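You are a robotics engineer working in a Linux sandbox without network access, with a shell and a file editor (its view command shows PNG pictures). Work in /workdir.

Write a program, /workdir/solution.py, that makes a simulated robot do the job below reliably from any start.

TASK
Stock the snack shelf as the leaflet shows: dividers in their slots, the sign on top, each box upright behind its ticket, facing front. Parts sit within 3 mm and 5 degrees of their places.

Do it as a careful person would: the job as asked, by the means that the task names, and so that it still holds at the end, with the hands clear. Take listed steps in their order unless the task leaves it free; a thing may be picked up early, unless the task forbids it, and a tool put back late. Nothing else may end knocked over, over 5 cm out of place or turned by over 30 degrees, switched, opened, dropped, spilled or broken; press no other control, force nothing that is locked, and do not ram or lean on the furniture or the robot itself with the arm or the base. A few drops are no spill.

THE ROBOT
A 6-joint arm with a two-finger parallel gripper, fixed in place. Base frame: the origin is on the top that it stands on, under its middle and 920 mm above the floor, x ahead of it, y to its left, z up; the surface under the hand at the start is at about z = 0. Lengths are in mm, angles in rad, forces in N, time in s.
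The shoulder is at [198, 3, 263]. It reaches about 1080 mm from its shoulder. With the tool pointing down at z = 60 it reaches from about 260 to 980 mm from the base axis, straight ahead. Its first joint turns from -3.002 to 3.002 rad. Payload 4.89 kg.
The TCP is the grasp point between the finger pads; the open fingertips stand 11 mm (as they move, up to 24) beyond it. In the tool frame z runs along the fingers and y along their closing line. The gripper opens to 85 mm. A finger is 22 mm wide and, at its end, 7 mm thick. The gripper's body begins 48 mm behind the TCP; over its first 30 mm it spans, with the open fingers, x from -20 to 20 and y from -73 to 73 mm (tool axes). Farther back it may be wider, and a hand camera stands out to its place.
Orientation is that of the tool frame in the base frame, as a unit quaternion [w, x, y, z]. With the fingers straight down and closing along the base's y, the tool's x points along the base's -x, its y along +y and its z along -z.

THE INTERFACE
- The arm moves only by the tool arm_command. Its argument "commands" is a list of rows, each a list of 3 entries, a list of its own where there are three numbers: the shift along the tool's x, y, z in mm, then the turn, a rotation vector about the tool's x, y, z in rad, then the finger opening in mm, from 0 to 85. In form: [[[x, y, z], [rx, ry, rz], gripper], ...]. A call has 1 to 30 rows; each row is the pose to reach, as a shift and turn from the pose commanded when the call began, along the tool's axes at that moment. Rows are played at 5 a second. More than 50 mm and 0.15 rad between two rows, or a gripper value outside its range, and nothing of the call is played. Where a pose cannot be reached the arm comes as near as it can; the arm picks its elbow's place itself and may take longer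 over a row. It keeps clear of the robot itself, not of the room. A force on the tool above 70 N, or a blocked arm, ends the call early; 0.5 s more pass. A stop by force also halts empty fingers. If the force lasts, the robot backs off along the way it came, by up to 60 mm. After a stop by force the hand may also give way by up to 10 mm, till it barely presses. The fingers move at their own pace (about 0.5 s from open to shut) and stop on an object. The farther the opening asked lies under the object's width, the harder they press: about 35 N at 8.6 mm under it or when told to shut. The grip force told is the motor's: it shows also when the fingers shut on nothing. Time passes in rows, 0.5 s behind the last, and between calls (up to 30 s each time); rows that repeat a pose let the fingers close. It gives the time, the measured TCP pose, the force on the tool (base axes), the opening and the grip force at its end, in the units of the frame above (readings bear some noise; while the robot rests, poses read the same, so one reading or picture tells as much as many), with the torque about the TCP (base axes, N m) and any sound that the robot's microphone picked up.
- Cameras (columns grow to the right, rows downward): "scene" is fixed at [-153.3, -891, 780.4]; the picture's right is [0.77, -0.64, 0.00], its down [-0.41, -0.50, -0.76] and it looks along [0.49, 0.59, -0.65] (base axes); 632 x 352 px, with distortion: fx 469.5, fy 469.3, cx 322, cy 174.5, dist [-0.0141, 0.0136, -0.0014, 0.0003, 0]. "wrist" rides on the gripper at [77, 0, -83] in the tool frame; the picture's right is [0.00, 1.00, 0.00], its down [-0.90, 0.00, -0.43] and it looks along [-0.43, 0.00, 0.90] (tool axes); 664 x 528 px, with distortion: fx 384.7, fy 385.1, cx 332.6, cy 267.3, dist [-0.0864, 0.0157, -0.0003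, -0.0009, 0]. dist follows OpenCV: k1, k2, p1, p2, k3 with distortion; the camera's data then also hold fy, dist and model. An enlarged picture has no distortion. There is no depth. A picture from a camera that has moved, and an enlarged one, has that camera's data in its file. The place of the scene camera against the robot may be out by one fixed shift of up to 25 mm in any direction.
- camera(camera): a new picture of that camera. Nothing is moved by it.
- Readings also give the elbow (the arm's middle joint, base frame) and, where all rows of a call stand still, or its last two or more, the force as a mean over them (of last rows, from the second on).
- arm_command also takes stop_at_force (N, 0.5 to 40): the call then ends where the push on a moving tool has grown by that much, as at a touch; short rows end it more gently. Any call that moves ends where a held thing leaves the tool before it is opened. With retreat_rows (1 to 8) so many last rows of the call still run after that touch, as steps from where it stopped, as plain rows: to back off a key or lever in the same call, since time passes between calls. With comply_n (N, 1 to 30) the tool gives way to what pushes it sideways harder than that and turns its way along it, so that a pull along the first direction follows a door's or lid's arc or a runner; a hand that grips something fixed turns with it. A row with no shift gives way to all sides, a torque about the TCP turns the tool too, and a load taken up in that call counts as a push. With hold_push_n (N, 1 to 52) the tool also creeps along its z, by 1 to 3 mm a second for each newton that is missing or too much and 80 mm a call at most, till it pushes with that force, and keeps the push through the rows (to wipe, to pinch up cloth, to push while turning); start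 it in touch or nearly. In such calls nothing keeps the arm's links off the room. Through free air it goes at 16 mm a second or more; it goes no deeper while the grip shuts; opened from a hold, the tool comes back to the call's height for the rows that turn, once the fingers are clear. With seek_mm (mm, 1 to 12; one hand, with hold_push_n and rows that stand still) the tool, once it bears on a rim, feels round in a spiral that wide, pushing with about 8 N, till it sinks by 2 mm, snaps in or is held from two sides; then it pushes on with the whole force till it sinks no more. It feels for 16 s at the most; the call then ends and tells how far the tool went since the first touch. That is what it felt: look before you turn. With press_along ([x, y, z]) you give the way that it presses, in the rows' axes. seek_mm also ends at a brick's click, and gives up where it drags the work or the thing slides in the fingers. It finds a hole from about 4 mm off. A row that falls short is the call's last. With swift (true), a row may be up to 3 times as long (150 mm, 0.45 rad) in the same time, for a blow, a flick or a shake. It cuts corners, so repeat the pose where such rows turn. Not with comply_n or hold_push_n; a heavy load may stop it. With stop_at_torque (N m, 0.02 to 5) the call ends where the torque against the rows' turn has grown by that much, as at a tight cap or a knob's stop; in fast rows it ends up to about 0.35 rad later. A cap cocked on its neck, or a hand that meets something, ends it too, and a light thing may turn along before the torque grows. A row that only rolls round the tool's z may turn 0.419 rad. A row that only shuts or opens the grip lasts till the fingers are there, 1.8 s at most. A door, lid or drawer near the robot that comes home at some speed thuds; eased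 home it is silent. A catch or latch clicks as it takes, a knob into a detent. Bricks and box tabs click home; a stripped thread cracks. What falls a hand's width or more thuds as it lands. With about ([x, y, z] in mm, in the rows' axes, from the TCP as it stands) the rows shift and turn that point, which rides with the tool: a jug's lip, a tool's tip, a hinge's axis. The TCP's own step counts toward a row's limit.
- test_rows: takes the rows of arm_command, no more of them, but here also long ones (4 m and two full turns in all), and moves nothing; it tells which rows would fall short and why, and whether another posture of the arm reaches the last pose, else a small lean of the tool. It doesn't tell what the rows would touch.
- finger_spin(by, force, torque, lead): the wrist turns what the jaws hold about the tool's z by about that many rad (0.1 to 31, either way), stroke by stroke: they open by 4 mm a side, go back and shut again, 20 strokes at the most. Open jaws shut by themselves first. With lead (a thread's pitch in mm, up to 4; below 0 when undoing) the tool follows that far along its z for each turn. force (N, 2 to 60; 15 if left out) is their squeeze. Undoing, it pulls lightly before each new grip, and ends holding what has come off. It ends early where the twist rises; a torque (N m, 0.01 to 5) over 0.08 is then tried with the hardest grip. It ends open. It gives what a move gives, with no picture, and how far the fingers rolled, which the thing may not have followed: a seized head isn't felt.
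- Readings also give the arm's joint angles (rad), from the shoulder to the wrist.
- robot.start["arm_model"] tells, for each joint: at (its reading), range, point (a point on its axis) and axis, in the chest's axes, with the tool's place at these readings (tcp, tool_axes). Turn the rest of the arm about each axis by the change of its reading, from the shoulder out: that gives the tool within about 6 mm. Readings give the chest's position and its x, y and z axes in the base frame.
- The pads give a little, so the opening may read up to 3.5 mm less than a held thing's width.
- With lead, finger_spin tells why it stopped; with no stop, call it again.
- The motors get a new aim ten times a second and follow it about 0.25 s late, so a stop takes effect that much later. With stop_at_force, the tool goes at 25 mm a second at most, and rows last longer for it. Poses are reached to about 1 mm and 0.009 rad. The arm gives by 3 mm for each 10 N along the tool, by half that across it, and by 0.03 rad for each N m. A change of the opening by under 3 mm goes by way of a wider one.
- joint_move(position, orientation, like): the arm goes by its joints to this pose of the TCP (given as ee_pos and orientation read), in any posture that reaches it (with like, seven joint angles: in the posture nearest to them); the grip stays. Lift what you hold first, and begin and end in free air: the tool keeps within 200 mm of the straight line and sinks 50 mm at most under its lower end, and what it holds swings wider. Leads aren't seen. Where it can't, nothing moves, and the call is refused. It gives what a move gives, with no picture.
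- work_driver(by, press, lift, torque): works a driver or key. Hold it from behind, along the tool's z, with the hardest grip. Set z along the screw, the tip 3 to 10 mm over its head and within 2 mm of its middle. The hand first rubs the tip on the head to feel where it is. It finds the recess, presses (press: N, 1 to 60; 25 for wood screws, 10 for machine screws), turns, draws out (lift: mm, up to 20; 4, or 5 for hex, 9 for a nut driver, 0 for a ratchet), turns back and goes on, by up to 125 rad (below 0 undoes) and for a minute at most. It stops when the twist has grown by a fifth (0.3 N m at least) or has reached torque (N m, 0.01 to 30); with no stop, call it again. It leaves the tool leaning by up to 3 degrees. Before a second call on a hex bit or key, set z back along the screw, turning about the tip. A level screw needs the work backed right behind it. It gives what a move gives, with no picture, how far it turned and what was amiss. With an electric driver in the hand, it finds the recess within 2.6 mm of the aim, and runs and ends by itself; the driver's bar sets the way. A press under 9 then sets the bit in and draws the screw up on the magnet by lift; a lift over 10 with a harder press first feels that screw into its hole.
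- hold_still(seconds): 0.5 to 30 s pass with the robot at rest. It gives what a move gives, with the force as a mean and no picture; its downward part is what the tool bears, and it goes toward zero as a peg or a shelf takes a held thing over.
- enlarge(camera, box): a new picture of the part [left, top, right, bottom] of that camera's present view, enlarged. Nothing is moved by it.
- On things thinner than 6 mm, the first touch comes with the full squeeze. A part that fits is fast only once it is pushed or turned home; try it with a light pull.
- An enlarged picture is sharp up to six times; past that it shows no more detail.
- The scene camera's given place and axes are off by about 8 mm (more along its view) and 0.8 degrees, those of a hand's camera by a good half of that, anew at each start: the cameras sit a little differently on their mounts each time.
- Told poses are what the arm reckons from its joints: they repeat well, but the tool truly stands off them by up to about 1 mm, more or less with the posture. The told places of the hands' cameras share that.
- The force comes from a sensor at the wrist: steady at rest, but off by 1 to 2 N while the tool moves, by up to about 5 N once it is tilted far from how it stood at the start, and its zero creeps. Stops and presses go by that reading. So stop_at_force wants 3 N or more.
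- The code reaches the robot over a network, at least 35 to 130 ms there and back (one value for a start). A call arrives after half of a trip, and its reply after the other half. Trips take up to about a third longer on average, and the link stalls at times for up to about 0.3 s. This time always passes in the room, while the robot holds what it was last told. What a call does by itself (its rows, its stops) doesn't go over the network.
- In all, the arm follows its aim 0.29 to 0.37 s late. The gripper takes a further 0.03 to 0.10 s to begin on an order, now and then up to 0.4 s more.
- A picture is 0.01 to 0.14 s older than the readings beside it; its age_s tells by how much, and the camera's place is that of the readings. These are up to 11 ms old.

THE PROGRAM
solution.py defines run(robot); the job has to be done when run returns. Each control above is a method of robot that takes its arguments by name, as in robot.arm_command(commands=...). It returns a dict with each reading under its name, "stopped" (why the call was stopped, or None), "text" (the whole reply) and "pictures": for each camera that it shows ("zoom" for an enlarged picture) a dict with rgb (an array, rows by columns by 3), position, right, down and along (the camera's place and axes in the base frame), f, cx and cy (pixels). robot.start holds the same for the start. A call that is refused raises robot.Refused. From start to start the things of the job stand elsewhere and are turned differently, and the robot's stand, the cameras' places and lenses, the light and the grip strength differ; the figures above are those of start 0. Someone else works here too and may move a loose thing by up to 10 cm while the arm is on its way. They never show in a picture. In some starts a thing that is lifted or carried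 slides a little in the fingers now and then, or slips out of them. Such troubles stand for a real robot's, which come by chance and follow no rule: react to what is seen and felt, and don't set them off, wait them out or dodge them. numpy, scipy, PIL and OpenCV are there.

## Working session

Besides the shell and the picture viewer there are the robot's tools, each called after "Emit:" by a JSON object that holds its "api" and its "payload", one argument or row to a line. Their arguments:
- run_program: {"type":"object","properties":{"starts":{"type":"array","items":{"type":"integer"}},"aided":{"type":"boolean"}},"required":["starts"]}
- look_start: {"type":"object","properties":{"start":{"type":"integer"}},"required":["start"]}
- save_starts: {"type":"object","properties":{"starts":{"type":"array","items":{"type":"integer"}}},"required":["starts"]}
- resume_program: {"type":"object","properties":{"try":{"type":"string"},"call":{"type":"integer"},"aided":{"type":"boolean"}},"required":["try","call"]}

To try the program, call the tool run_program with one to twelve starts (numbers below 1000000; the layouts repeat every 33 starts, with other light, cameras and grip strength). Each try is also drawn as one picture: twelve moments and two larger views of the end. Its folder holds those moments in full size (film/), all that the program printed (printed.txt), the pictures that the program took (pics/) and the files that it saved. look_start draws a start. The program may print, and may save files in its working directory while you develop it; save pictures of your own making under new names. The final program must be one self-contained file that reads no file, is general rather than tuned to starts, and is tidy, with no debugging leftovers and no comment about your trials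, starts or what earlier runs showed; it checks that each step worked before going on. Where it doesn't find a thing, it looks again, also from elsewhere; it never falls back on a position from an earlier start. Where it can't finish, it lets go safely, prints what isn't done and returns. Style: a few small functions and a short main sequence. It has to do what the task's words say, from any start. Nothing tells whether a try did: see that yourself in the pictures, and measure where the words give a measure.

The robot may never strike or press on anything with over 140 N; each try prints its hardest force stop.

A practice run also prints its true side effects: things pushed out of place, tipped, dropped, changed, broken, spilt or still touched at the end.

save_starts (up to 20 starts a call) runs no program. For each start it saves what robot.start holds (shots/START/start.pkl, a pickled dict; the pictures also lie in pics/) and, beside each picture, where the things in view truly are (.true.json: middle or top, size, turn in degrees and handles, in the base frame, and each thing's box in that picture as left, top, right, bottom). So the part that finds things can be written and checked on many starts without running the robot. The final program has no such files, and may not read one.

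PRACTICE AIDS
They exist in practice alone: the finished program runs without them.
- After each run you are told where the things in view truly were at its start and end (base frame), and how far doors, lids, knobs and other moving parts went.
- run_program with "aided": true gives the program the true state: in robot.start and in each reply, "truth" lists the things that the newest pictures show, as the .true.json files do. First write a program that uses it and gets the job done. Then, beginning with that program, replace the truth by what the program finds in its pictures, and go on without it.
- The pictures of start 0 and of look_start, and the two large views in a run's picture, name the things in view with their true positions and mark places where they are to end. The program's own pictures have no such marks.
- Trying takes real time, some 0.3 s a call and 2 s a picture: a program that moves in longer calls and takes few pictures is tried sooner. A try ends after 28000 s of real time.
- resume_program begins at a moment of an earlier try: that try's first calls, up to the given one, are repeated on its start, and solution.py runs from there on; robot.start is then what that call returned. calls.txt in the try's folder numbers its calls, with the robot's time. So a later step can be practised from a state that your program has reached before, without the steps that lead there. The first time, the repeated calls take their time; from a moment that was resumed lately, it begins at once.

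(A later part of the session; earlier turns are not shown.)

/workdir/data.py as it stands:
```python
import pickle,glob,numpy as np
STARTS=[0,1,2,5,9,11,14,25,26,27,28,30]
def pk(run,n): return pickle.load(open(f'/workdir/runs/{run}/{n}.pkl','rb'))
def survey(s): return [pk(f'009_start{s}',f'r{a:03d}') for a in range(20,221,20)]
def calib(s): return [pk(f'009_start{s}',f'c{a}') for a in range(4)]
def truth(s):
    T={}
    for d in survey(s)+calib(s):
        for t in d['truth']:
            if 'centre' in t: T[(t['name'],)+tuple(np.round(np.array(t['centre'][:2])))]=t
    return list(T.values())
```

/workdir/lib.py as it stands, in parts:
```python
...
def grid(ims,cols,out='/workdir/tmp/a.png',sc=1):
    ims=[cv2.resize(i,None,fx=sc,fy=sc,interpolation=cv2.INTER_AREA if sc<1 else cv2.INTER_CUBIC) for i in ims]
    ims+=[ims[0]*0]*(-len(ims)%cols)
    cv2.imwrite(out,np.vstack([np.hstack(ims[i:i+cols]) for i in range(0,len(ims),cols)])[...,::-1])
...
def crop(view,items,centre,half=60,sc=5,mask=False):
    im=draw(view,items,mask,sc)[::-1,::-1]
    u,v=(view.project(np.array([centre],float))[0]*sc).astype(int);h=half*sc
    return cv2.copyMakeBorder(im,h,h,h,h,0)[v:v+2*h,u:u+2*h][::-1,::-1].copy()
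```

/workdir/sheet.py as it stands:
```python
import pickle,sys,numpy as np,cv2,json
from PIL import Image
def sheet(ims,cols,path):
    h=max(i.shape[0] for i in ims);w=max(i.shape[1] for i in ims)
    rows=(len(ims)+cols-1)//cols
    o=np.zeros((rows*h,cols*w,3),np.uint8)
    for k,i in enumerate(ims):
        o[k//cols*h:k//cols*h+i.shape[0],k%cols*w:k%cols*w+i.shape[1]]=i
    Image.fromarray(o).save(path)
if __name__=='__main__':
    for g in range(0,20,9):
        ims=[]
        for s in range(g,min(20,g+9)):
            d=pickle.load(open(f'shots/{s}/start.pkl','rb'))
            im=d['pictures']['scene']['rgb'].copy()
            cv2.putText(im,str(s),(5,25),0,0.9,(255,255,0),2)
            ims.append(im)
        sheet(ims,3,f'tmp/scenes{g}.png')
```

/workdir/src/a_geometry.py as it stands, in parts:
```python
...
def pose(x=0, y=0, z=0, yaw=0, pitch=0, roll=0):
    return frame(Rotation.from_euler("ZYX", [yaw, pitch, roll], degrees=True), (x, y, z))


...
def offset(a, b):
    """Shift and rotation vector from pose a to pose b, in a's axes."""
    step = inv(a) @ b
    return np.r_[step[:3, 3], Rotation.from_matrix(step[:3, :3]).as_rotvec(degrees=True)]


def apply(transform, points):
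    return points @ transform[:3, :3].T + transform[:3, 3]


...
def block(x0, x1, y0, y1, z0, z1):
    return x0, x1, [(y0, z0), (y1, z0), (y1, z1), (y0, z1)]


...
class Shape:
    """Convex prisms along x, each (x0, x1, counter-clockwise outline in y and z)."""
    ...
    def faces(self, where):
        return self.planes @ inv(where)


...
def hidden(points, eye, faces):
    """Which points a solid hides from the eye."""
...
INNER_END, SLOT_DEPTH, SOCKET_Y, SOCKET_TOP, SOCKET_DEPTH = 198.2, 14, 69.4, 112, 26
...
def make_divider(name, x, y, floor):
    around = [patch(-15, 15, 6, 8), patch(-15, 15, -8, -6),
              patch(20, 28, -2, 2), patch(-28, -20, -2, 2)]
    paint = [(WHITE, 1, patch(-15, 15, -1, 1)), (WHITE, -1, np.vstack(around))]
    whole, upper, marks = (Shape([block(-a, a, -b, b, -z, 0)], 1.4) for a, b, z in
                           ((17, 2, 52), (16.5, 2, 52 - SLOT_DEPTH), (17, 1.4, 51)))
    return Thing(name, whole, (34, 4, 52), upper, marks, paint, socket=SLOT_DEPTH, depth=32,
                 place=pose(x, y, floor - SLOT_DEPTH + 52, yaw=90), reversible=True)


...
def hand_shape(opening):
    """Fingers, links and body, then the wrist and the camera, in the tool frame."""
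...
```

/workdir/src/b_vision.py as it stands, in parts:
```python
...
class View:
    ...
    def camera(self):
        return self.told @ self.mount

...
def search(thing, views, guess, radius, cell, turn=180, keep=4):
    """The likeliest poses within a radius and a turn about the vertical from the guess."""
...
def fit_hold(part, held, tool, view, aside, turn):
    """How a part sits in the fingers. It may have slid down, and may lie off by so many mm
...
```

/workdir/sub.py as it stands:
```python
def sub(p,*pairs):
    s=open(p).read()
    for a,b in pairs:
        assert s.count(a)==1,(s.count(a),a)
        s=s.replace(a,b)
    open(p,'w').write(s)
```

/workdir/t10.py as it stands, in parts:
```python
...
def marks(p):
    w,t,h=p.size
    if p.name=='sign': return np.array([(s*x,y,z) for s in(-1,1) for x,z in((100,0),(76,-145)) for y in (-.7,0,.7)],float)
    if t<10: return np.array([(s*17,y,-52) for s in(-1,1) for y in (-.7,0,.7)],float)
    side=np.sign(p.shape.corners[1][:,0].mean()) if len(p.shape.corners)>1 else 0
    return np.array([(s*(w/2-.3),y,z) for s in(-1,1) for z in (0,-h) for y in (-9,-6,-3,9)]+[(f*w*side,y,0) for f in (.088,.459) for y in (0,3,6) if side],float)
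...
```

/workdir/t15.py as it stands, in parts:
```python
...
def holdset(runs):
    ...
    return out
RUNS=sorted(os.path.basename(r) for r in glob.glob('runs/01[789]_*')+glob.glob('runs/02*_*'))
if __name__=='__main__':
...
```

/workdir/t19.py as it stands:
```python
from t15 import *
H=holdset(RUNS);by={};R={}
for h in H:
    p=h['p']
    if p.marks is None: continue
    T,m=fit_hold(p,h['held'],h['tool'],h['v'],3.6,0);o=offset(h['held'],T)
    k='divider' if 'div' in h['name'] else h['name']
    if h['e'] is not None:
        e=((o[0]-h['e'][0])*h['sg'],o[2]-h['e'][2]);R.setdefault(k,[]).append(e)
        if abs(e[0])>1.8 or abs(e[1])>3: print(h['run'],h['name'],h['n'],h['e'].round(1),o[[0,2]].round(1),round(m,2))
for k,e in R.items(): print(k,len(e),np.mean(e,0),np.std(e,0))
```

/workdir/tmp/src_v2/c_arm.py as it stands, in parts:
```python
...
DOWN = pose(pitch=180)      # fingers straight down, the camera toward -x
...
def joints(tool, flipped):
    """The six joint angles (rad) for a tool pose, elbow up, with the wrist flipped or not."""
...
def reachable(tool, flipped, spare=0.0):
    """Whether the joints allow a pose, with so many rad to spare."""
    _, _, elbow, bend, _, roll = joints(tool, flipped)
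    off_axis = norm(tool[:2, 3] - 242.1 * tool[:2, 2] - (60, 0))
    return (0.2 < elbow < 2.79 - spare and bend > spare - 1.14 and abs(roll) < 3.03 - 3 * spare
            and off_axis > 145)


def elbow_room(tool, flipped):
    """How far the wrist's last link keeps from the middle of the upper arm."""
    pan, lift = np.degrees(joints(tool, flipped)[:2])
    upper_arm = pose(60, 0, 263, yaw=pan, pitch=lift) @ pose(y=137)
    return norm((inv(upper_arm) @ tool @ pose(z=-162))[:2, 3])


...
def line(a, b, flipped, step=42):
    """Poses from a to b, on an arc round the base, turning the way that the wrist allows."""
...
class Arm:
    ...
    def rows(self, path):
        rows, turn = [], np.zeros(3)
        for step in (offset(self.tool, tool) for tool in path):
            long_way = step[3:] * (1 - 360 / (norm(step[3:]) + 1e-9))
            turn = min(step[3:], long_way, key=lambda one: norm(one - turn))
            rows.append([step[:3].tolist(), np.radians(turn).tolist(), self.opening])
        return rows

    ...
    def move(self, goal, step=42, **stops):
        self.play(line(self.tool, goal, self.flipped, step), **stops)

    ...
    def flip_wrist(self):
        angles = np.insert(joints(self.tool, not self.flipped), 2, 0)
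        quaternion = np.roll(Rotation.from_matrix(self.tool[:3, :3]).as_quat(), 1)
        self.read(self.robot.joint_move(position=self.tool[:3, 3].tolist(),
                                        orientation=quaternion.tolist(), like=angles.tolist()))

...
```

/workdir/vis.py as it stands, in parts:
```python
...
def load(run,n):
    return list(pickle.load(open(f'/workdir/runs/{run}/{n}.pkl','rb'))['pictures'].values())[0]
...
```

View /workdir/tmp/a.png

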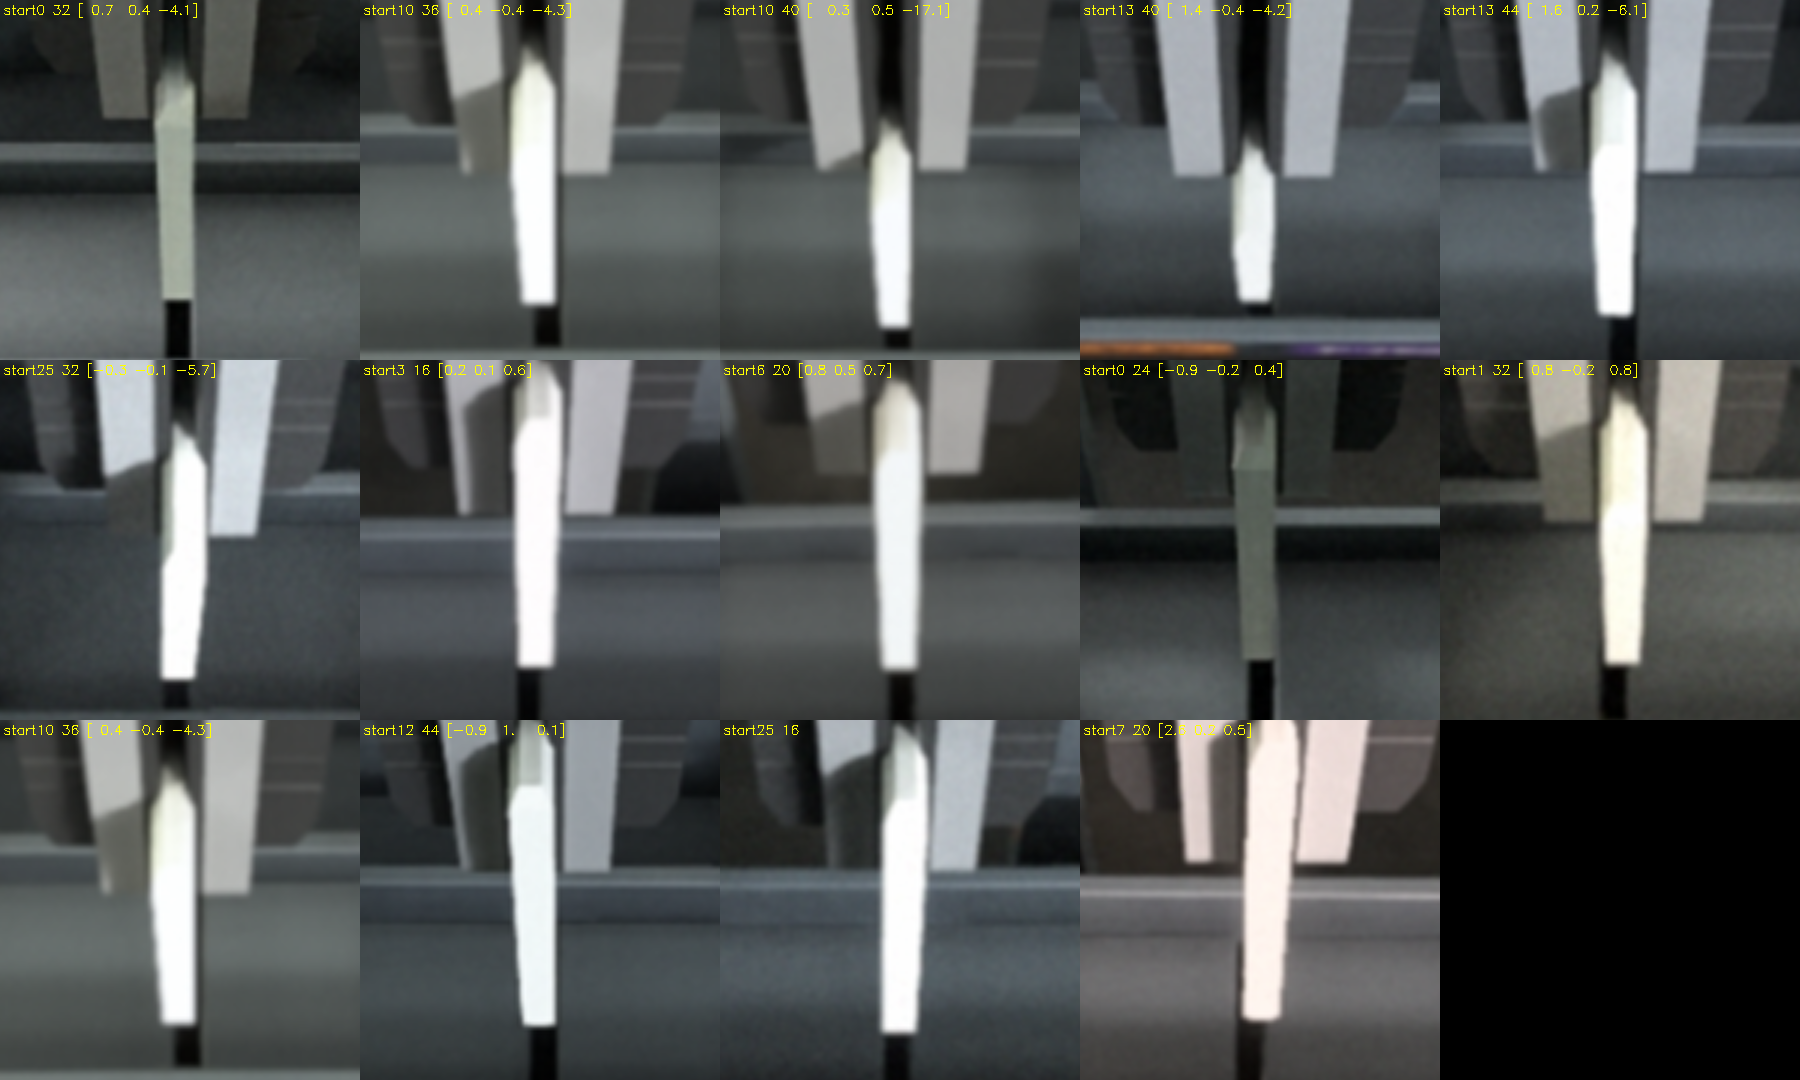

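```bash
cd /workdir && sed -n '/^def fit_hold/,/^def calibrate/p' solution.py | head -50; grep -n "marks" solution.py; python3 t19.py
```

```text
def fit_hold(part, held, tool, view, slack):
    """How a part sits in the fingers. It may have slid down, and within `slack` (mm, degrees)
    aside and round the pads. Also gives how well its marks then lie on the picture's edges."""
    marks = apply(held, part.marks)
    marks = marks[~hidden(apply(tool, marks), view.camera[:3, 3], part.shape.faces(tool @ held))]
    dx, dy = (norm(slope, axis=2) for slope in view.slopes)
    edges = np.maximum(dy - dx, 0) / view.level
    edges = cv2.GaussianBlur(edges / (edges + 0.1), (0, 0), 1)
    down = -tool[2, :3] * (1, 0, 1)
    slides = np.array(list(product(np.linspace(-3, 3, 25), np.linspace(-2, 12, 85))))
    shifts = slides @ [slack[0] * np.cross((0, 1, 0), down), 2 * down]
    found = []
    for turn in np.linspace(-4, 4, 33):
        turned = pose(z=8, pitch=turn * slack[1]) @ pose(z=-8)
        pixels = view.project(apply(tool, apply(turned, marks) + shifts[:, None]).reshape(-1, 3))
        match = sample(edges, pixels.reshape(len(shifts), -1, 2)).mean(1)
        rating = match - 0.02 * (np.log1p(slides ** 2).sum(1) + np.log1p(turn ** 2))
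        best = rating.argmax()
        found.append((rating[best], pose(*shifts[best]) @ turned @ held, match[best]))
    return max(found, key=lambda one: one[0])[1:]


def calibrate(shelf, views):
def fit_hold(part, held, tool, view, slack):
    r = _fh(part, held, tool, view, slack)
    _say("     fit check_hold", offset(held, r[0])[[0, 2, 4]], "match %.2f" % r[1])
    return r
_sg = sightings
def sightings(part, views, guess, radius, others, keep=4, **k):
    r = _sg(part, views, guess, radius, others, keep, **k)
    import sys
    if radius < 50:
        sup = [(round(_fit(part.outline, w, views, np.zeros(6), [1.5], others)[1], 2), *np.round(looks_right(part, w, views, others), 2)) for w in r[:1]]
        _say("     fit", "verify" if radius < 5 else "sightings", *[offset(guess, w)[[0, 1, 5]] for w in r[:3]], *np.array(sup, float).round(2).tolist())
    return r
_fit = fit
def fit(shape, start, views, slack, reaches=(5, 2.5, 1.5), others=()):
    r = _fit(shape, start, views, slack, reaches, others)
    import sys
    who = sys._getframe(1).f_code.co_name
    if who not in ("calibrate", "sightings", "approach"):
        _say("     fit", who, offset(start, r[0]), "support %.2f" % r[1], _p(r[0]))
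    return r
_run = run
def run(robot):
    try: _run(_Robot(robot))
    except Exception:
        _say(_tb.format_exc()); print(_tb.format_exc()[-700:])
    _say("END real %.0f cpu %.0f" % (_time.time() - _S["t0"], _time.process_time()))
135:    marks: np.ndarray = None                      # points on edges that show between the fingers
190:    marks = across([(half, 0), (half, -height)], (-11, -9, 10, 12))
195:        marks = np.vstack([marks, list(product(label, (0, 6), [0]))])
198:                 Shape(panels, 2.5), marks, paint, lettering=patch(6 - half, half - 6, 2.2, 4.4),
436:    aside and round the pads. Also gives how well its marks then lie on the picture's edges."""
437:    marks = apply(held, part.marks)
438:    marks = marks[~hidden(apply(tool, marks), view.camera[:3, 3], part.shape.faces(tool @ held))]
448:        pixels = view.project(apply(tool, apply(turned, marks) + shifts[:, None]).reshape(-1, 3))
017_start6 front divider 1 32 [2.5 1.  0.9] [0.6 1.7] 0.38
017_start6 front divider 2 36 [1.9 0.4 0.9] [-0.3  2.3] 0.36
017_start6 front divider 3 40 [ 2.8  0.2 -0. ] [0.6 1. ] 0.31
018_start0 almonds 86 [-0.9 -0.4 -0. ] [-1.5  4. ] 0.44
018_start1 back divider 1 16 [-1.2  0.4 -0.3] [ 1.2 -6.7] 0.24
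018_start10 back divider 4 28 [-0.4  0.9  0.6] [ 1.5 -1.3] 0.22
018_start10 front divider 1 32 [-0.8 -0.   0. ] [ 1.2 -0.3] 0.35
018_start10 front divider 2 36 [ 0.4 -0.4 -4.3] [-0.9  4.3] 0.36
018_start10 front divider 3 40 [  0.3   0.5 -17.1] [2.1 3.3] 0.25
018_start13 front divider 4 44 [ 1.6  0.2 -6.1] [-0.3 -1. ] 0.31
018_start25 front divider 1 32 [-0.3 -0.1 -5.7] [  0.4 -10. ] 0.33
018_start25 front divider 4 44 [ -1.4   3.9 -22.3] [0.6 5.7] 0.15
018_start7 gummies 94 [ -0.9   0.4 -12.1] [-2.1 -1. ] 0.22
018_start8 back divider 1 16 [-1.  -0.   0.8] [ 0.9 -4.3] 0.28
divider 64 [-0.02  0.64] [1.06 4.74]
pretzels 7 [-0.3   0.61] [0.62 0.66]
wafers 8 [-0.36  0.65] [0.62 0.49]
cocoa 8 [-0.56  0.48] [0.41 0.72]
oats 1 [-0.96 -1.94] [0. 0.]
gummies 8 [-0.64  2.01] [0.76 3.55]
mints 5 [-0.82  0.65] [0.44 0.22]
toffee 7 [-0.02  0.42] [0.46 0.6 ]
fig rolls 5 [-0.82  0.6 ] [0.54 0.46]
almonds 6 [0.05 1.1 ] [0.66 1.34]
```

```bash
cd /workdir && grep -h "SEEK" runs/01*/log.txt | cut -c1-330 | sort | uniq | head -30; head -c 900 t13.py; echo; head -c 900 t17.py; grep -h " test:" runs/018*/log.txt | sed 's/#[0-9]*//' | cut -c1-250 | sed 's/[0-9]\+/N/g' | sort | uniq -c | sort -rn | head
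```

```text
   SEEK clock: 100.7 | ee_pos: [385.8, 89.2, 126.6] | orientation: [-0.002, -0.004, 1.0, 0.003] | contact_force: [1.3, 0.2, 0.6] | mean force: [0.03, 0.9, 5.98] | ft_torque: [-0.05, 0.05, 0.0] | width: 3.9 | grasp_force: 22.9 | joint angles: [-0.143, -0.042, 0.0, 2.562, 2.515, 1.567, -0.152] | elbow: [42.9, 9.2, 688.2] | joints 
   SEEK clock: 112.0 | ee_pos: [366.4, 132.4, 129.8] | orientation: [0.001, 0.026, 1.0, -0.012] | contact_force: [-3.6, -4.9, 7.3] | mean force: [-0.53, -0.51, 7.28] | ft_torque: [0.08, 0.17, 0.0] | width: 4.1 | grasp_force: 27.5 | joint angles: [0.012, -0.058, 0.0, 2.566, 2.508, 1.593, 0.065] | elbow: [35.0, 7.2, 687.0] | joint
   SEEK clock: 113.8 | ee_pos: [385.2, 91.4, 112.6] | orientation: [0.003, -0.009, 1.0, 0.002] | contact_force: [0.9, 0.4, -0.5] | mean force: [-1.29, 0.8, 5.73] | ft_torque: [-0.05, 0.06, 0.0] | width: 3.9 | grasp_force: 22.9 | joint angles: [-0.138, 0.007, 0.0, 2.581, 2.594, 1.567, -0.155] | elbow: [63.9, 6.0, 688.0] | joints 
   SEEK clock: 149.7 | ee_pos: [362.1, 54.9, 117.8] | orientation: [0.002, 0.025, 1.0, 0.001] | contact_force: [-0.7, -1.1, 1.2] | mean force: [-0.69, -1.14, 3.93] | ft_torque: [0.18, -0.02, -0.01] | width: 4.1 | grasp_force: 27.2 | joint angles: [-0.272, -0.098, 0.0, 2.653, 2.559, 1.569, -0.222] | elbow: [22.0, 18.0, 685.9] | j
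   SEEK clock: 198.6 | ee_pos: [357.0, -24.9, 116.8] | orientation: [0.013, 0.026, 1.0, -0.004] | contact_force: [1.5, -1.1, 0.6] | mean force: [-2.58, -0.76, 5.73] | ft_torque: [0.09, 0.0, -0.01] | width: 4.1 | grasp_force: 27.1 | joint angles: [-0.555, -0.129, 0.0, 2.693, 2.59, 1.564, -0.503] | elbow: [17.1, 35.2, 685.0] | joi
   SEEK clock: 237.4 | ee_pos: [356.2, -87.7, 112.9] | orientation: [-0.003, 0.028, 1.0, 0.003] | contact_force: [0.8, -1.4, 0.2] | mean force: [-0.23, -0.91, 3.91] | ft_torque: [0.21, 0.13, -0.01] | width: 4.1 | grasp_force: 27.1 | joint angles: [-0.737, -0.07, 0.0, 2.648, 2.573, 1.571, -0.681] | elbow: [43.1, 24.8, 687.0] | jo
   SEEK clock: 284.3 | ee_pos: [292.6, 167.5, 48.2] | orientation: [-0.008, 0.022, 1.0, 0.002] | contact_force: [0.0, -1.6, 2.1] | mean force: [-0.99, -1.11, 7.08] | ft_torque: [0.13, 0.02, -0.03] | width: 4.1 | grasp_force: 27.0 | joint angles: [0.133, 0.216, 0.0, 2.758, 2.96, 1.566, 0.176] | elbow: [150.0, 19.1, 678.0] | joint
   SEEK clock: 370.0 | ee_pos: [283.2, 6.1, 57.4] | orientation: [0.002, 0.024, 1.0, -0.006] | contact_force: [1.2, 0.6, 0.6] | mean force: [-0.22, -0.33, 7.06] | ft_torque: [0.21, 0.05, 0.02] | width: 4.1 | grasp_force: 26.9 | joint angles: [-0.604, 0.325, 0.0, 2.447, -0.361, -1.58, 2.585] | elbow: [175.9, -71.1, 666.1] | joint
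   SEEK clock: 456.1 | ee_pos: [435.8, 21.9, 168.8] | orientation: [0.12, 0.695, 0.699, -0.118] | contact_force: [1.0, 1.2, -0.2] | mean force: [0.72, 1.17, 3.39] | ft_torque: [-0.15, 0.14, -0.04] | width: 3.9 | grasp_force: 23.0 | joint angles: [-0.086, 0.014, 0.0, 2.405, 2.452, 1.908, 1.475] | elbow: [67.1, 6.2, 688.1] | joint
   SEEK clock: 457.9 | ee_pos: [411.9, 65.6, 222.1] | orientation: [0.125, 0.712, 0.679, -0.128] | contact_force: [0.4, -1.7, 1.7] | mean force: [0.78, -0.58, 7.95] | ft_torque: [0.24, -0.03, -0.05] | width: 4.1 | grasp_force: 26.2 | joint angles: [0.047, -0.127, 0.0, 2.334, 2.176, 1.929, 1.67] | elbow: [6.1, 3.9, 684.9] | joint
   SEEK the tool went since the first touch: [-0.2, -2.0, -30.9]
   SEEK the tool went since the first touch: [-0.6, 0.6, -13.9]
   SEEK the tool went since the first touch: [-1.2, -2.2, -0.1]
   SEEK the tool went since the first touch: [-1.4, 0.5, 0.1]
   SEEK the tool went since the first touch: [-2.8, -0.8, -26.0]
   SEEK the tool went since the first touch: [-3.9, 1.1, -24.4]
   SEEK the tool went since the first touch: [-4.0, -0.1, -24.5]
   SEEK the tool went since the first touch: [-4.3, 0.6, -25.8]
   SEEK the tool went since the first touch: [-4.7, 0.7, -26.4]
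   SEEK the tool went since the first touch: [-6.5, -2.8, -3.4]
   SEEK the tool went since the first touch: [0.1, -0.2, -0.4]
   SEEK the tool went since the first touch: [0.4, -0.3, -13.9]
   SEEK the tool went since the first touch: [0.7, -1.7, -1.3]
   SEEK the tool went since the first touch: [0.8, -1.0, -1.3]
   SEEK the tool went since the first touch: [1.2, 0.1, -0.8]
   SEEK the tool went since the first touch: [1.4, 6.3, -5.6]
   SEEK the tool went since the first touch: [2.0, 0.1, -25.2]
   SEEK the tool went since the first touch: [2.0, 0.8, -25.8]
   SEEK the tool went since the first touch: [2.1, 0.3, -25.7]
   SEEK the tool went since the first touch: [2.2, 6.0, -7.3]
from lib import *
from t7 import approach_views
import copy
def cham(top,full=17,zb=38):
    s=Shape([block(-full,full,-2,2,-zb,0)],1.4);P=s.points.copy();W=s.ways
    m=(P[:,2]>-.1)&(abs(W[:,1])>.9);P[m,0]=np.sign(P[m,0])*top;s.points=P;return s
data=[];hold=[]
for run in ('017_start3','017_start6','014_start4','014_start5','011_start4'):
    first={}
    for name,n,kind in approach_views(run):
        if 'divider' not in name: continue
        v,d=rv(run,n);j=rjob(d);p=[p for p in j.parts if p.name==name][0]
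        if kind=='sightings':
            first.pop(name,None)
            tr=[tpose(t) for t in d['truth'] if 'divider' in t['name'] and t['tilt']<3 and norm(t['centre'][:2]-p.at[:2,3])<8]
            if tr and run[:3]=='017':
                T=tr[0] if apply(inv(tr[0]),v.camera[:3,3])[0]>0 else tr[0]@HALF_TURN
                data.append((run,[rv(run,n-1)[0],v],T,j.screens(p)))
 
from t15 import *
import sys
def overlay(h,H,sc=2):
    v=h['v'];im=cv2.resize(v.rgb.clip(0,255).astype(np.uint8),None,fx=sc,fy=sc,interpolation=cv2.INTER_CUBIC)
    for T,c,dx in ((h['held'],(255,255,0),0),(H,(255,0,255),0)):
        P=apply(h['tool']@T,h['p'].marks);P=P[~hidden(P,v.camera[:3,3],h['p'].shape.faces(h['tool']@T))]
        for u in (v.project(P)+.5)*sc-.5: cv2.circle(im,(int(u[0]*16),int(u[1]*16)),30,c,-1,cv2.LINE_AA,4)
    u=int(v.project(apply(h['tool'],np.zeros((1,3))))[0,0]*sc)
    im=im[60*sc:540*sc,u-80*sc:u+80*sc][::-1,::-1].copy();cv2.putText(im,h['run'][4:]+' %d'%h['n'],(4,22),0,.8,(255,255,0),2);return im
if __name__=='__main__':
    H=holdset(['018_start7','018_start13','018_start25','018_start0'])
    ims=[overlay(h,fit_hold(h['p'],h['held'],h['tool'],h['v'],(1,.1) if h['p'].socket else (.7,.2))[0]) for k in ('oats','sign') for h in H if h['name']==k and not (k     36     test: would fall short: row N, N, N, N, N (row N: the arm would meet the robot's body; short by N.N mm and N.N rad; another posture of the arm reaches the last pose)
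     27     test: would fall short: row N (row N: the arm would meet the robot's body; short by N.N mm and N.N rad; no clear posture reaches the last pose from here; it does with the tool turned by [N.N, N.N, -N.N] rad about the base axes)
     26     test: would fall short: row N, N, N, N, N, N, N (row N: the arm would meet the robot's body; short by N.N mm and N.N rad; no clear posture reaches the last pose from here; it does with the tool turned by [N.N, N.N, N.N] rad about the b
     14     test: would fall short: row N, N, N, N, N (row N: the arm would meet the robot's body; short by N.N mm and N.N rad; no clear posture reaches the last pose from here; it does with the tool turned by [N.N, N.N, N.N] rad about the base axes)
     10     test: would fall short: row N, N, N, N, N, N (row N: the arm would meet the robot's body; short by N.N mm and N.N rad; no clear posture reaches the last pose from here; it does with the tool turned by [-N.N, N.N, -N.N] rad about the base a
      7     test: would fall short: row N, N, N (row N: the arm would meet the robot's body; short by N.N mm and N.N rad; no clear posture reaches the last pose from here; it does with the tool turned by [N.N, N.N, N.N] rad about the base axes)
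      6     test: would fall short: row N, N, N, N, N (row N: the arm would meet the robot's body; short by N.N mm and N.N rad; no clear posture reaches the last pose from here; it does with the tool turned by [-N.N, N.N, -N.N] rad about the base axes
      6     test: would fall short: row N (row N: the arm would meet the robot's body; short by N.N mm and N.N rad; no clear posture reaches the last pose from here; it does with the tool turned by [-N.N, N.N, -N.N] rad about the base axes)
      4     test: would fall short: row N, N, N, N, N, N, N, N (row N: the arm would meet the robot's body; short by N.N mm and N.N rad; no clear posture reaches the last pose from here; it does with the tool turned by [-N.N, N.N, N.N] rad abou
      4     test: would fall short: row N, N, N, N, N, N (row N: the arm would meet the robot's body; short by N.N mm and N.N rad; another posture of the arm reaches the last pose)
```

```bash
cd /workdir && cp solution.py tmp/solution_018.py && cat src/a_geometry.py src/b_vision.py src/c_arm.py > solution.py && cat >> solution.py <<'E'

def run(robot):
    import pickle, re
    arm = Arm(robot); rng = np.random.default_rng(0); out = []
    home = pose(yaw=0) @ pose(450, 0, 340, pitch=-20) @ pose(yaw=-90) @ DOWN
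    arm.move(home)
    for flipped in (False, True):
        if flipped:
            arm.flip_wrist(); print(arm.flipped)
        n = 0
        while n < 330:
            b = rng.uniform(-50, 60); z = rng.uniform(40, 260)
            R = pose(yaw=rng.uniform(-180, 180), pitch=rng.uniform(-42, 42), roll=rng.uniform(-10, 10)) @ DOWN
            path = [pose(yaw=b) @ pose(r, 0, z) @ R for r in np.arange(460, 220, -9.)]
            ok = [reachable(t, flipped, 0.02) for t in path]
            k = ok.index(False) if False in ok else len(ok)
            if k < 6: continue
            path = path[:k]
            lead = line(arm.tool, path[0], flipped, 400)
            if not all(reachable(t, flipped) for t in line(arm.tool, path[0], flipped)): continue
            lead = lead[:-1][:3]
            try: text = robot.test_rows(commands=arm.rows(lead + path))["text"]
            except robot.Refused as e: continue
            n += 1
            out.append((flipped, len(lead), path, text))
    pickle.dump(out, open("probe.pkl", "wb"))
E
```

```text
(no output)
```

Emit:
{"api": "run_program", "payload": {
  "starts": [4]
}}

```text
start 4: the program ran to its end; ended at 51 s after 662 calls; force stops 0; side effects: none; picture: runs/019_start4/film.png
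truly, at the start (base frame, mm): stepped snack shelf middle [342.0, 27.0, 56.0], turned -93.0 degrees; gummy box middle [234.0, 445.0, 34.0], turned -78.0 degrees; shelf divider middle [247.0, 372.0, 30.0], turned -80.0 degrees; mint box middle [326.0, 334.0, 39.0], turned -79.0 degrees; shelf divider middle [252.0, 342.0, 30.0], turned -80.0 degrees; toffee box middle [397.0, 346.0, 37.0], turned -78.0 degrees; shelf divider middle [290.0, -345.0, 30.0], turned -89.0 degrees; fig roll box middle [361.0, -293.0, 41.0], turned -92.0 degrees; shelf divider middle [290.0, -315.0, 30.0], turned -89.0 degrees; almond box middle [364.0, -407.0, 38.0], turned -88.0 degrees; pretzel box middle [378.0, 458.0, 54.0], turned -81.0 degrees; shelf divider middle [257.0, 313.0, 30.0], turned -80.0 degrees; wafer box middle [307.0, 446.0, 52.0], turned -83.0 degrees; shelf divider middle [262.0, 283.0, 30.0], turned -80.0 degrees; cocoa box middle [436.0, -405.0, 56.0], turned -87.0 degrees; shelf divider middle [289.0, -285.0, 30.0], turned -89.0 degrees
truly, at the end (base frame, mm): stepped snack shelf middle [342.0, 27.0, 56.0], turned -93.0 degrees; gummy box middle [234.0, 445.0, 34.0], turned -78.0 degrees; shelf divider middle [247.0, 372.0, 30.0], turned -80.0 degrees; mint box middle [326.0, 334.0, 39.0], turned -79.0 degrees; shelf divider middle [252.0, 342.0, 30.0], turned -80.0 degrees; toffee box middle [397.0, 346.0, 37.0], turned -78.0 degrees; shelf divider middle [290.0, -345.0, 30.0], turned -89.0 degrees; fig roll box middle [361.0, -293.0, 41.0], turned -92.0 degrees; shelf divider middle [290.0, -315.0, 30.0], turned -89.0 degrees; almond box middle [364.0, -407.0, 38.0], turned -88.0 degrees; pretzel box middle [378.0, 458.0, 54.0], turned -81.0 degrees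; shelf divider middle [257.0, 313.0, 30.0], turned -80.0 degrees; wafer box middle [307.0, 446.0, 52.0], turned -83.0 degrees; shelf divider middle [262.0, 283.0, 30.0], turned -80.0 degrees; cocoa box middle [436.0, -405.0, 56.0], turned -87.0 degrees; shelf divider middle [289.0, -285.0, 30.0], turned -89.0 degrees
True
```

```bash
cd /workdir && cat > t21.py <<'E'
from lib import *
import pickle,re
D=pickle.load(open('runs/019_start4/probe.pkl','rb'))
S=[];from collections import Counter;C=Counter()
for fl,nl,path,text in D:
    if 'every row' in text: k=len(path);why='ok'
    else:
        k=int(re.search(r'row (\d+)',text).group(1))-1-nl;why=re.search(r'row \d+: ([^;]*)',text).group(1)
    C[fl,why,k<=0]+=1
    if k<0: continue
    if k>0: S.append((fl,path[k-1],0,k<len(path)))
    if k<len(path) and 'body' in why: S.append((fl,path[k],1,True))
if __name__=='__main__':
    print(C)
    for fl in (False,True):
        for bad in (0,1):
            e=np.array([elbow_room(t,fl) for f,t,b,_ in S if f==fl and b==bad]);print(fl,bad,len(e),np.percentile(e,[0,5,25,50,75,95,100]))
E
python3 t21.py
```

```text
Counter({(False, 'ok', False): 245, (True, "the arm would meet the robot's body", False): 211, (True, 'ok', False): 119, (False, "the arm would meet the robot's body", False): 85})
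False 0 330 [144.95 165.93 197.15 221.91 255.93 274.45 378.38]
False 1 85 [139.17 148.41 166.69 182.81 206.21 269.11 298.64]
True 0 330 [117.76 128.62 143.56 158.66 178.02 211.59 313.16]
True 1 211 [101.32 114.8  126.6  142.92 162.94 197.41 264.91]
```

```bash
cd /workdir && cat > t22.py <<'E'
from t21 import *
import pickle
st=pickle.load(open('shots/0/start.pkl','rb'));print(st['arm_model'])
def feats(t,fl):
    q=joints(t,fl);pan,lift,elb,bend=np.degrees(q[:4])
    sh=pose(60,0,263,yaw=pan);ua=sh@pose(pitch=lift);fa=ua@pose(z=425,pitch=elb)
    side=sh[:3,1];w=t[:3,3]-242.1*t[:3,2];link=(-1 if fl else 1)*np.cross(t[:3,2],side);link/=norm(link)
    A={}
    for z in (-242,-200,-160,-130,-100,-70,-40,0): A['tool%d'%z]=apply(t,np.array([0,0,z]))
    A['cam']=apply(t,np.array([77,0,-90]));A['w2']=w-100*link;A['w2h']=w-50*link;A['w1']=w-100*link-134*side;A['w1h']=w-100*link-67*side
    for y in (-50,50): A['kn%d'%y]=apply(t,np.array([0,y,-40]))
    def seg(p,a,b): 
        s=np.clip((p-a)@(b-a)/((b-a)@(b-a)),0,1);return norm(p-a-s*(b-a))
    P=lambda T,*p:apply(T,np.array(p,float))
    B={'base':(np.array([60,0,0]),np.array([60,0,263])),'base0':(np.array([0,0,0]),np.array([0,0,100])),'base1':(np.array([60,0,0]),np.array([60,0,100])),'sho':(P(sh,0,0,0),P(sh,0,137,0)),'sho2':(P(sh,0,80,0),P(sh,0,180,0)),'ua':(P(ua,0,137,0),P(ua,0,137,425)),'fa':(P(fa,0,7,0),P(fa,0,7,300))}
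    return {(a,b):seg(p,*s) for a,p in A.items() for b,s in B.items()}
F=[feats(t,f) for f,t,b,_ in S];y=np.array([b for f,t,b,_ in S])==1;K=list(F[0]);X=np.array([[f[k] for k in K] for f in F]);FL=np.array([s[0] for s in S])
if __name__=='__main__':
  left=y.copy()
  for it in range(7):
    th=np.percentile(X[~y],.7,axis=0);cov=((X<th)&left[:,None]).sum(0);o=np.argsort(-cov)[:3]
    print([(K[i],round(th[i]),cov[i]) for i in o],left.sum(),(left&FL).sum());left&=~(X[:,o[0]]<th[o[0]])
E
python3 t22.py | cut -c1-1500
```

```text
{'at': [-1.54636, -0.14155, 0.0, 2.09038, 1.94866, 1.57045, -1.54654], 'range': [[-2.96706, 2.96706], [-1.65806, 1.95477], [0.0, 0.0], [0.03491, 2.86234], [-1.15192, 4.76475], [-2.96706, 2.96706], [-3.05433, 3.05433]], 'point': [[60.0, 0.0, 0.0], [198.0, 3.4, 0.0], [198.0, 3.4, 0.0], [65.5, 60.1, 420.8], [74.4, -304.1, 276.1], [201.4, -301.0, 276.1], [203.9, -401.0, 176.1]], 'axis': [[0.0, 0.0, 1.0], [0.9997, 0.0244, 0.0], [0.0, 0.0, 0.0], [0.9997, 0.0244, 0.0], [-0.9997, -0.0244, 0.0], [-0.0244, 0.9997, 0.0002], [0.0003, 0.0002, -1.0]], 'slides': [False, False, False, False, False, False, False], 'tcp': [203.9, -400.9, 34.0], 'tool_axes': [[-1.0, -0.0001, -0.0003], [-0.0001, 1.0, 0.0002], [0.0003, 0.0002, -1.0]]}
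[(('w2h', 'sho'), 180, np.int64(59)), (('w2h', 'sho2'), 180, np.int64(59)), (('w2h', 'base'), 224, np.int64(58))] 296 211
[(('tool-100', 'sho'), 134, np.int64(41)), (('tool-100', 'ua'), 134, np.int64(41)), (('kn-50', 'ua'), 108, np.int64(38))] 237 156
[(('kn-50', 'ua'), 108, np.int64(31)), (('kn-50', 'sho'), 106, np.int64(29)), (('cam', 'ua'), 99, np.int64(28))] 196 121
[(('cam', 'ua'), 99, np.int64(26)), (('cam', 'sho'), 99, np.int64(24)), (('kn50', 'sho2'), 102, np.int64(11))] 165 103
[(('kn50', 'sho2'), 102, np.int64(11)), (('kn50', 'ua'), 109, np.int64(11)), (('kn50', 'sho'), 104, np.int64(10))] 139 92
[(('tool-100', 'base0'), 242, np.int64(8)), (('tool-130', 'base0'), 252, np.int64(8)), (('tool-200', 'ua'), 117, np.int64(7))] 128 89
[(('tool-200', 'ua'), 117, np.int64(6)), (('tool-160', 'sho'), 124, np.int64(6)), (('tool-130', 'sho'), 127, np.int64(5))] 120 81
```

```bash
cd /workdir && cat > t23.py <<'E'
from t21 import *
from scipy.optimize import minimize
y=np.array([b for f,t,b,_ in S])==1;FL=np.array([s[0] for s in S])
UA=[];W=[]
for fl,t,b,_ in S:
    pan,lift=np.degrees(joints(t,fl)[:2]);sh=pose(60,0,263,yaw=pan);ua=sh@pose(pitch=lift)
    side=sh[:3,1];w=t[:3,3]-242.1*t[:3,2];link=(-1 if fl else 1)*np.cross(t[:3,2],side);link/=norm(link)
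    UA.append(inv(ua)@t);W.append(apply(inv(ua),np.array([w,w-100*link,w-100*link-134*side])))
UA=np.array(UA);W=np.array(W)
def dua(P): return np.sqrt(P[...,0]**2+(P[...,1]-137)**2+np.minimum(P[...,2],0)**2)
def dsh(P,y0=0,y1=137): return np.sqrt(P[...,0]**2+(P[...,1]-np.clip(P[...,1],y0,y1))**2+P[...,2]**2)
H=hand_shape(85).points;HP=np.einsum('nij,pj->npi',UA[:,:3,:3],H)+UA[:,None,:3,3]
for nm,d in (('hand-ua',dua(HP).min(1)),('hand-sh',dsh(HP).min(1)),('w-sh',dsh(W[:,0])),('w2-sh',dsh(W[:,1])),('w1-sh',dsh(W[:,2])),('w1-ua',dua(W[:,2])),('w2-ua',dua(W[:,1])),('w-ua',dua(W[:,0]))):
    for fl in (False,True):
        m=FL==fl;print(nm,fl,'ok',np.percentile(d[m&~y],[0,2,10,30]).round(),'bad',np.percentile(d[m&y],[10,30,50,70,90]).round())
E
python3 t23.py
```

```text
hand-ua False ok [ 51.  62.  78. 102.] bad [ 58.  67.  75.  81. 163.]
hand-ua True ok [51. 57. 69. 82.] bad [ 56.  66.  74.  85. 115.]
hand-sh False ok [46. 61. 76. 97.] bad [ 55.  66.  72.  80. 160.]
hand-sh True ok [43. 59. 69. 82.] bad [ 57.  67.  74.  86. 119.]
w-sh False ok [208. 217. 229. 243.] bad [217. 229. 245. 260. 296.]
w-sh True ok [129. 134. 140. 159.] bad [127. 138. 164. 197. 237.]
w2-sh False ok [154. 155. 156. 159.] bad [163. 184. 199. 218. 239.]
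w2-sh True ok [228. 230. 237. 251.] bad [222. 230. 254. 277. 311.]
w1-sh False ok [154. 155. 156. 159.] bad [163. 184. 199. 218. 239.]
w1-sh True ok [228. 230. 237. 251.] bad [222. 230. 254. 277. 311.]
w1-ua False ok [198. 198. 199. 201.] bad [203. 218. 228. 242. 257.]
w1-ua True ok [249. 251. 255. 266.] bad [245. 251. 268. 284. 307.]
w2-ua False ok [142. 143. 144. 147.] bad [150. 169. 183. 200. 218.]
w2-ua True ok [208. 210. 216. 228.] bad [203. 210. 230. 249. 275.]
w-ua False ok [184. 209. 224. 238.] bad [217. 229. 243. 260. 289.]
w-ua True ok [109. 113. 119. 134.] bad [106. 116. 132. 152. 179.]
```

```bash
cd /workdir && python3 - <<'E'
from sub import sub
sub('src/a_geometry.py',('''    whole, upper, marks = (Shape([block(-a, a, -b, b, -z, 0)], 1.4) for a, b, z in
                           ((17, 2, 52), (16.5, 2, 52 - SLOT_DEPTH), (17, 1.4, 51)))
''','''    whole, upper, marks = (Shape([block(-a, a, -b, b, *z)], 1.4) for a, b, *z in
                           ((17, 2, -52, 0), (16.5, 2, SLOT_DEPTH - 52, 0), (17, 1.4, -51.5, -51)))
'''))
sub('src/b_vision.py',('''    marks = marks[~hidden(apply(tool, marks), view.camera[:3, 3],
                          part.marks.faces(tool @ held)[:1])]
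    dx, dy = (norm(slope, axis=2) for slope in view.slopes)
    edges = np.maximum(dy - dx, 0) / view.level
    edges = cv2.GaussianBlur(edges / (edges + 0.1), (0, 0), 1)
    if np.ptp(marks[:, 1]) < 5:
        edges -= cv2.blur(edges, (41, 1))       # longer edges belong to the background
''','''    marks = marks[~hidden(apply(tool, marks), view.camera[:3, 3], part.shape.faces(tool @ held))]
    if not len(marks):
        return held, 0
    dx, dy = view.slopes
    edges = norm(dy, axis=2) - norm(dx, axis=2)
    if np.ptp(marks[:, 1]) < 5:                 # the short end of a bright strip
        edges = dy.mean(2) - cv2.blur(dy.mean(2), (41, 1))
    edges = np.maximum(edges, 0) / view.level
    edges = cv2.GaussianBlur(edges / (edges + 0.1), (0, 0), 1)
'''))
E
python3 t19.py; python3 - <<'E'
import pickle,numpy as np
for s in (0,1,5,9,17,22,30,66):
    st=pickle.load(open(f'/workdir/shots/{s}/start.pkl','rb'));print(s,st['chest position'],st['ee_pos'],st['arm_model']['point'][0])
E
```

```text
0 [-0.1, -0.2, 263.0] [204.0, -400.8, 297.1] [60.0, 0.0, 0.0]
1 [0.1, -0.2, 263.1] [346.7, 518.6, 339.7] [60.0, 0.0, 0.0]
5 [-0.0, 0.0, 263.2] [458.0, -388.6, 319.2] [60.0, 0.0, 0.0]
9 [-0.0, -0.0, 262.9] [474.9, -103.6, 265.9] [60.0, 0.0, 0.0]
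17 [-0.0, -0.0, 263.0] [517.6, 0.3, 311.2] [60.0, 0.0, 0.0]
22 [-0.1, 0.0, 263.0] [498.8, 103.4, 266.1] [60.0, 0.0, 0.0]
30 [-0.1, -0.1, 262.9] [505.3, -208.0, 362.9] [60.0, 0.0, 0.0]
66 [0.0, -0.2, 263.0] [314.0, -405.1, 355.5] [60.0, 0.0, 0.0]Traceback (most recent call last):
  File "/workdir/t19.py", line 2, in <module>
    H=holdset(RUNS);by={};R={}
  File "/workdir/t15.py", line 9, in holdset
    for name,n,kind in approach_views(run):
                       ~~~~~~~~~~~~~~^^^^^
  File "/workdir/t7.py", line 4, in approach_views
    out=[];name='';lines=open(f'runs/{run}/log.txt').read().split('\n')
                         ~~~~^^^^^^^^^^^^^^^^^^^^^^^
FileNotFoundError: [Errno 2] No such file or directory: 'runs/019_start4/log.txt'
```

```bash
cd /workdir && sed -i 's#runs/01\[789\]_\*#runs/01[78]_*#' t15.py && python3 t19.py
```

```text
017_start6 front divider 2 36 [1.9 0.4 0.9] [0. 0.] 0.68
017_start6 front divider 3 40 [ 2.8  0.2 -0. ] [ 0.6 -0. ] 0.67
018_start0 front divider 2 32 [ 0.7  0.4 -4.1] [-0.9  0. ] 0.69
018_start0 almonds 86 [-0.9 -0.4 -0. ] [-1.5  4. ] 0.44
018_start10 front divider 1 32 [-0.8 -0.   0. ] [1.2 0.3] 0.69
018_start10 front divider 2 36 [ 0.4 -0.4 -4.3] [-0.  0.] 0.67
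018_start10 front divider 3 40 [  0.3   0.5 -17.1] [-2.7 -1.7] 0.71
018_start13 front divider 3 40 [ 1.4 -0.4 -4.2] [-0.3  0.3] 0.7
018_start13 front divider 4 44 [ 1.6  0.2 -6.1] [-0.6 -0.3] 0.7
018_start25 front divider 1 32 [-0.3 -0.1 -5.7] [-1.8 -0.7] 0.69
018_start25 front divider 4 44 [ -1.4   3.9 -22.3] [ -2.2 -36. ] 0.58
018_start7 back divider 1 16 [ 1.1  0.5 -2.2] [-0.9 -0.7] 0.66
018_start7 gummies 94 [ -0.9   0.4 -12.1] [-2.1 -1. ] 0.22
divider 64 [0.18 0.22] [1.05 2.99]
pretzels 7 [-0.3   0.61] [0.62 0.66]
wafers 8 [-0.36  0.65] [0.62 0.49]
cocoa 8 [-0.56  0.48] [0.41 0.72]
oats 1 [-0.96 -1.94] [0. 0.]
gummies 8 [-0.64  2.01] [0.76 3.55]
mints 5 [-0.82  0.65] [0.44 0.22]
toffee 7 [-0.02  0.42] [0.46 0.6 ]
fig rolls 5 [-0.82  0.6 ] [0.54 0.46]
almonds 6 [0.05 1.1 ] [0.66 1.34]
```

```bash
cd /workdir && cat > t24.py <<'E'
from t15 import *
H=holdset(RUNS)
E=[]
for h in H:
    if 'div' in h['name'] and h['e'] is not None and h['e'][2]>-1.5:
        o=offset(h['held'],fit_hold(h['p'],h['held'],h['tool'],h['v'],3.6,0)[0]);E.append((h['e'][0]*h['sg'],(h['e'][0]-o[0])*h['sg']))
print(np.mean(E,0),np.std(E,0),np.abs(E).max(0))
ims=[]
for h in H:
    if (h['run'],h['name']) in (('018_start7','gummies'),('018_start0','almonds'),('018_start13','gummies')):
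        T=h['tool']@h['held']
        Tt=T@pose(h['e'][0],0,h['e'][2]);F=h['tool']@fit_hold(h['p'],h['held'],h['tool'],h['v'],3.6,0)[0]
        ims+=[np.vstack([crop(h['v'],[(h['p'].marks,X)],apply(T,np.array([0,0,-15.])),150,2)[:,150:450] for X in (Tt,F)])]
grid(ims,3)
E
python3 t24.py
```

```text
[-0.3   0.02] [1.17 0.92] [2.81 2.21]
```

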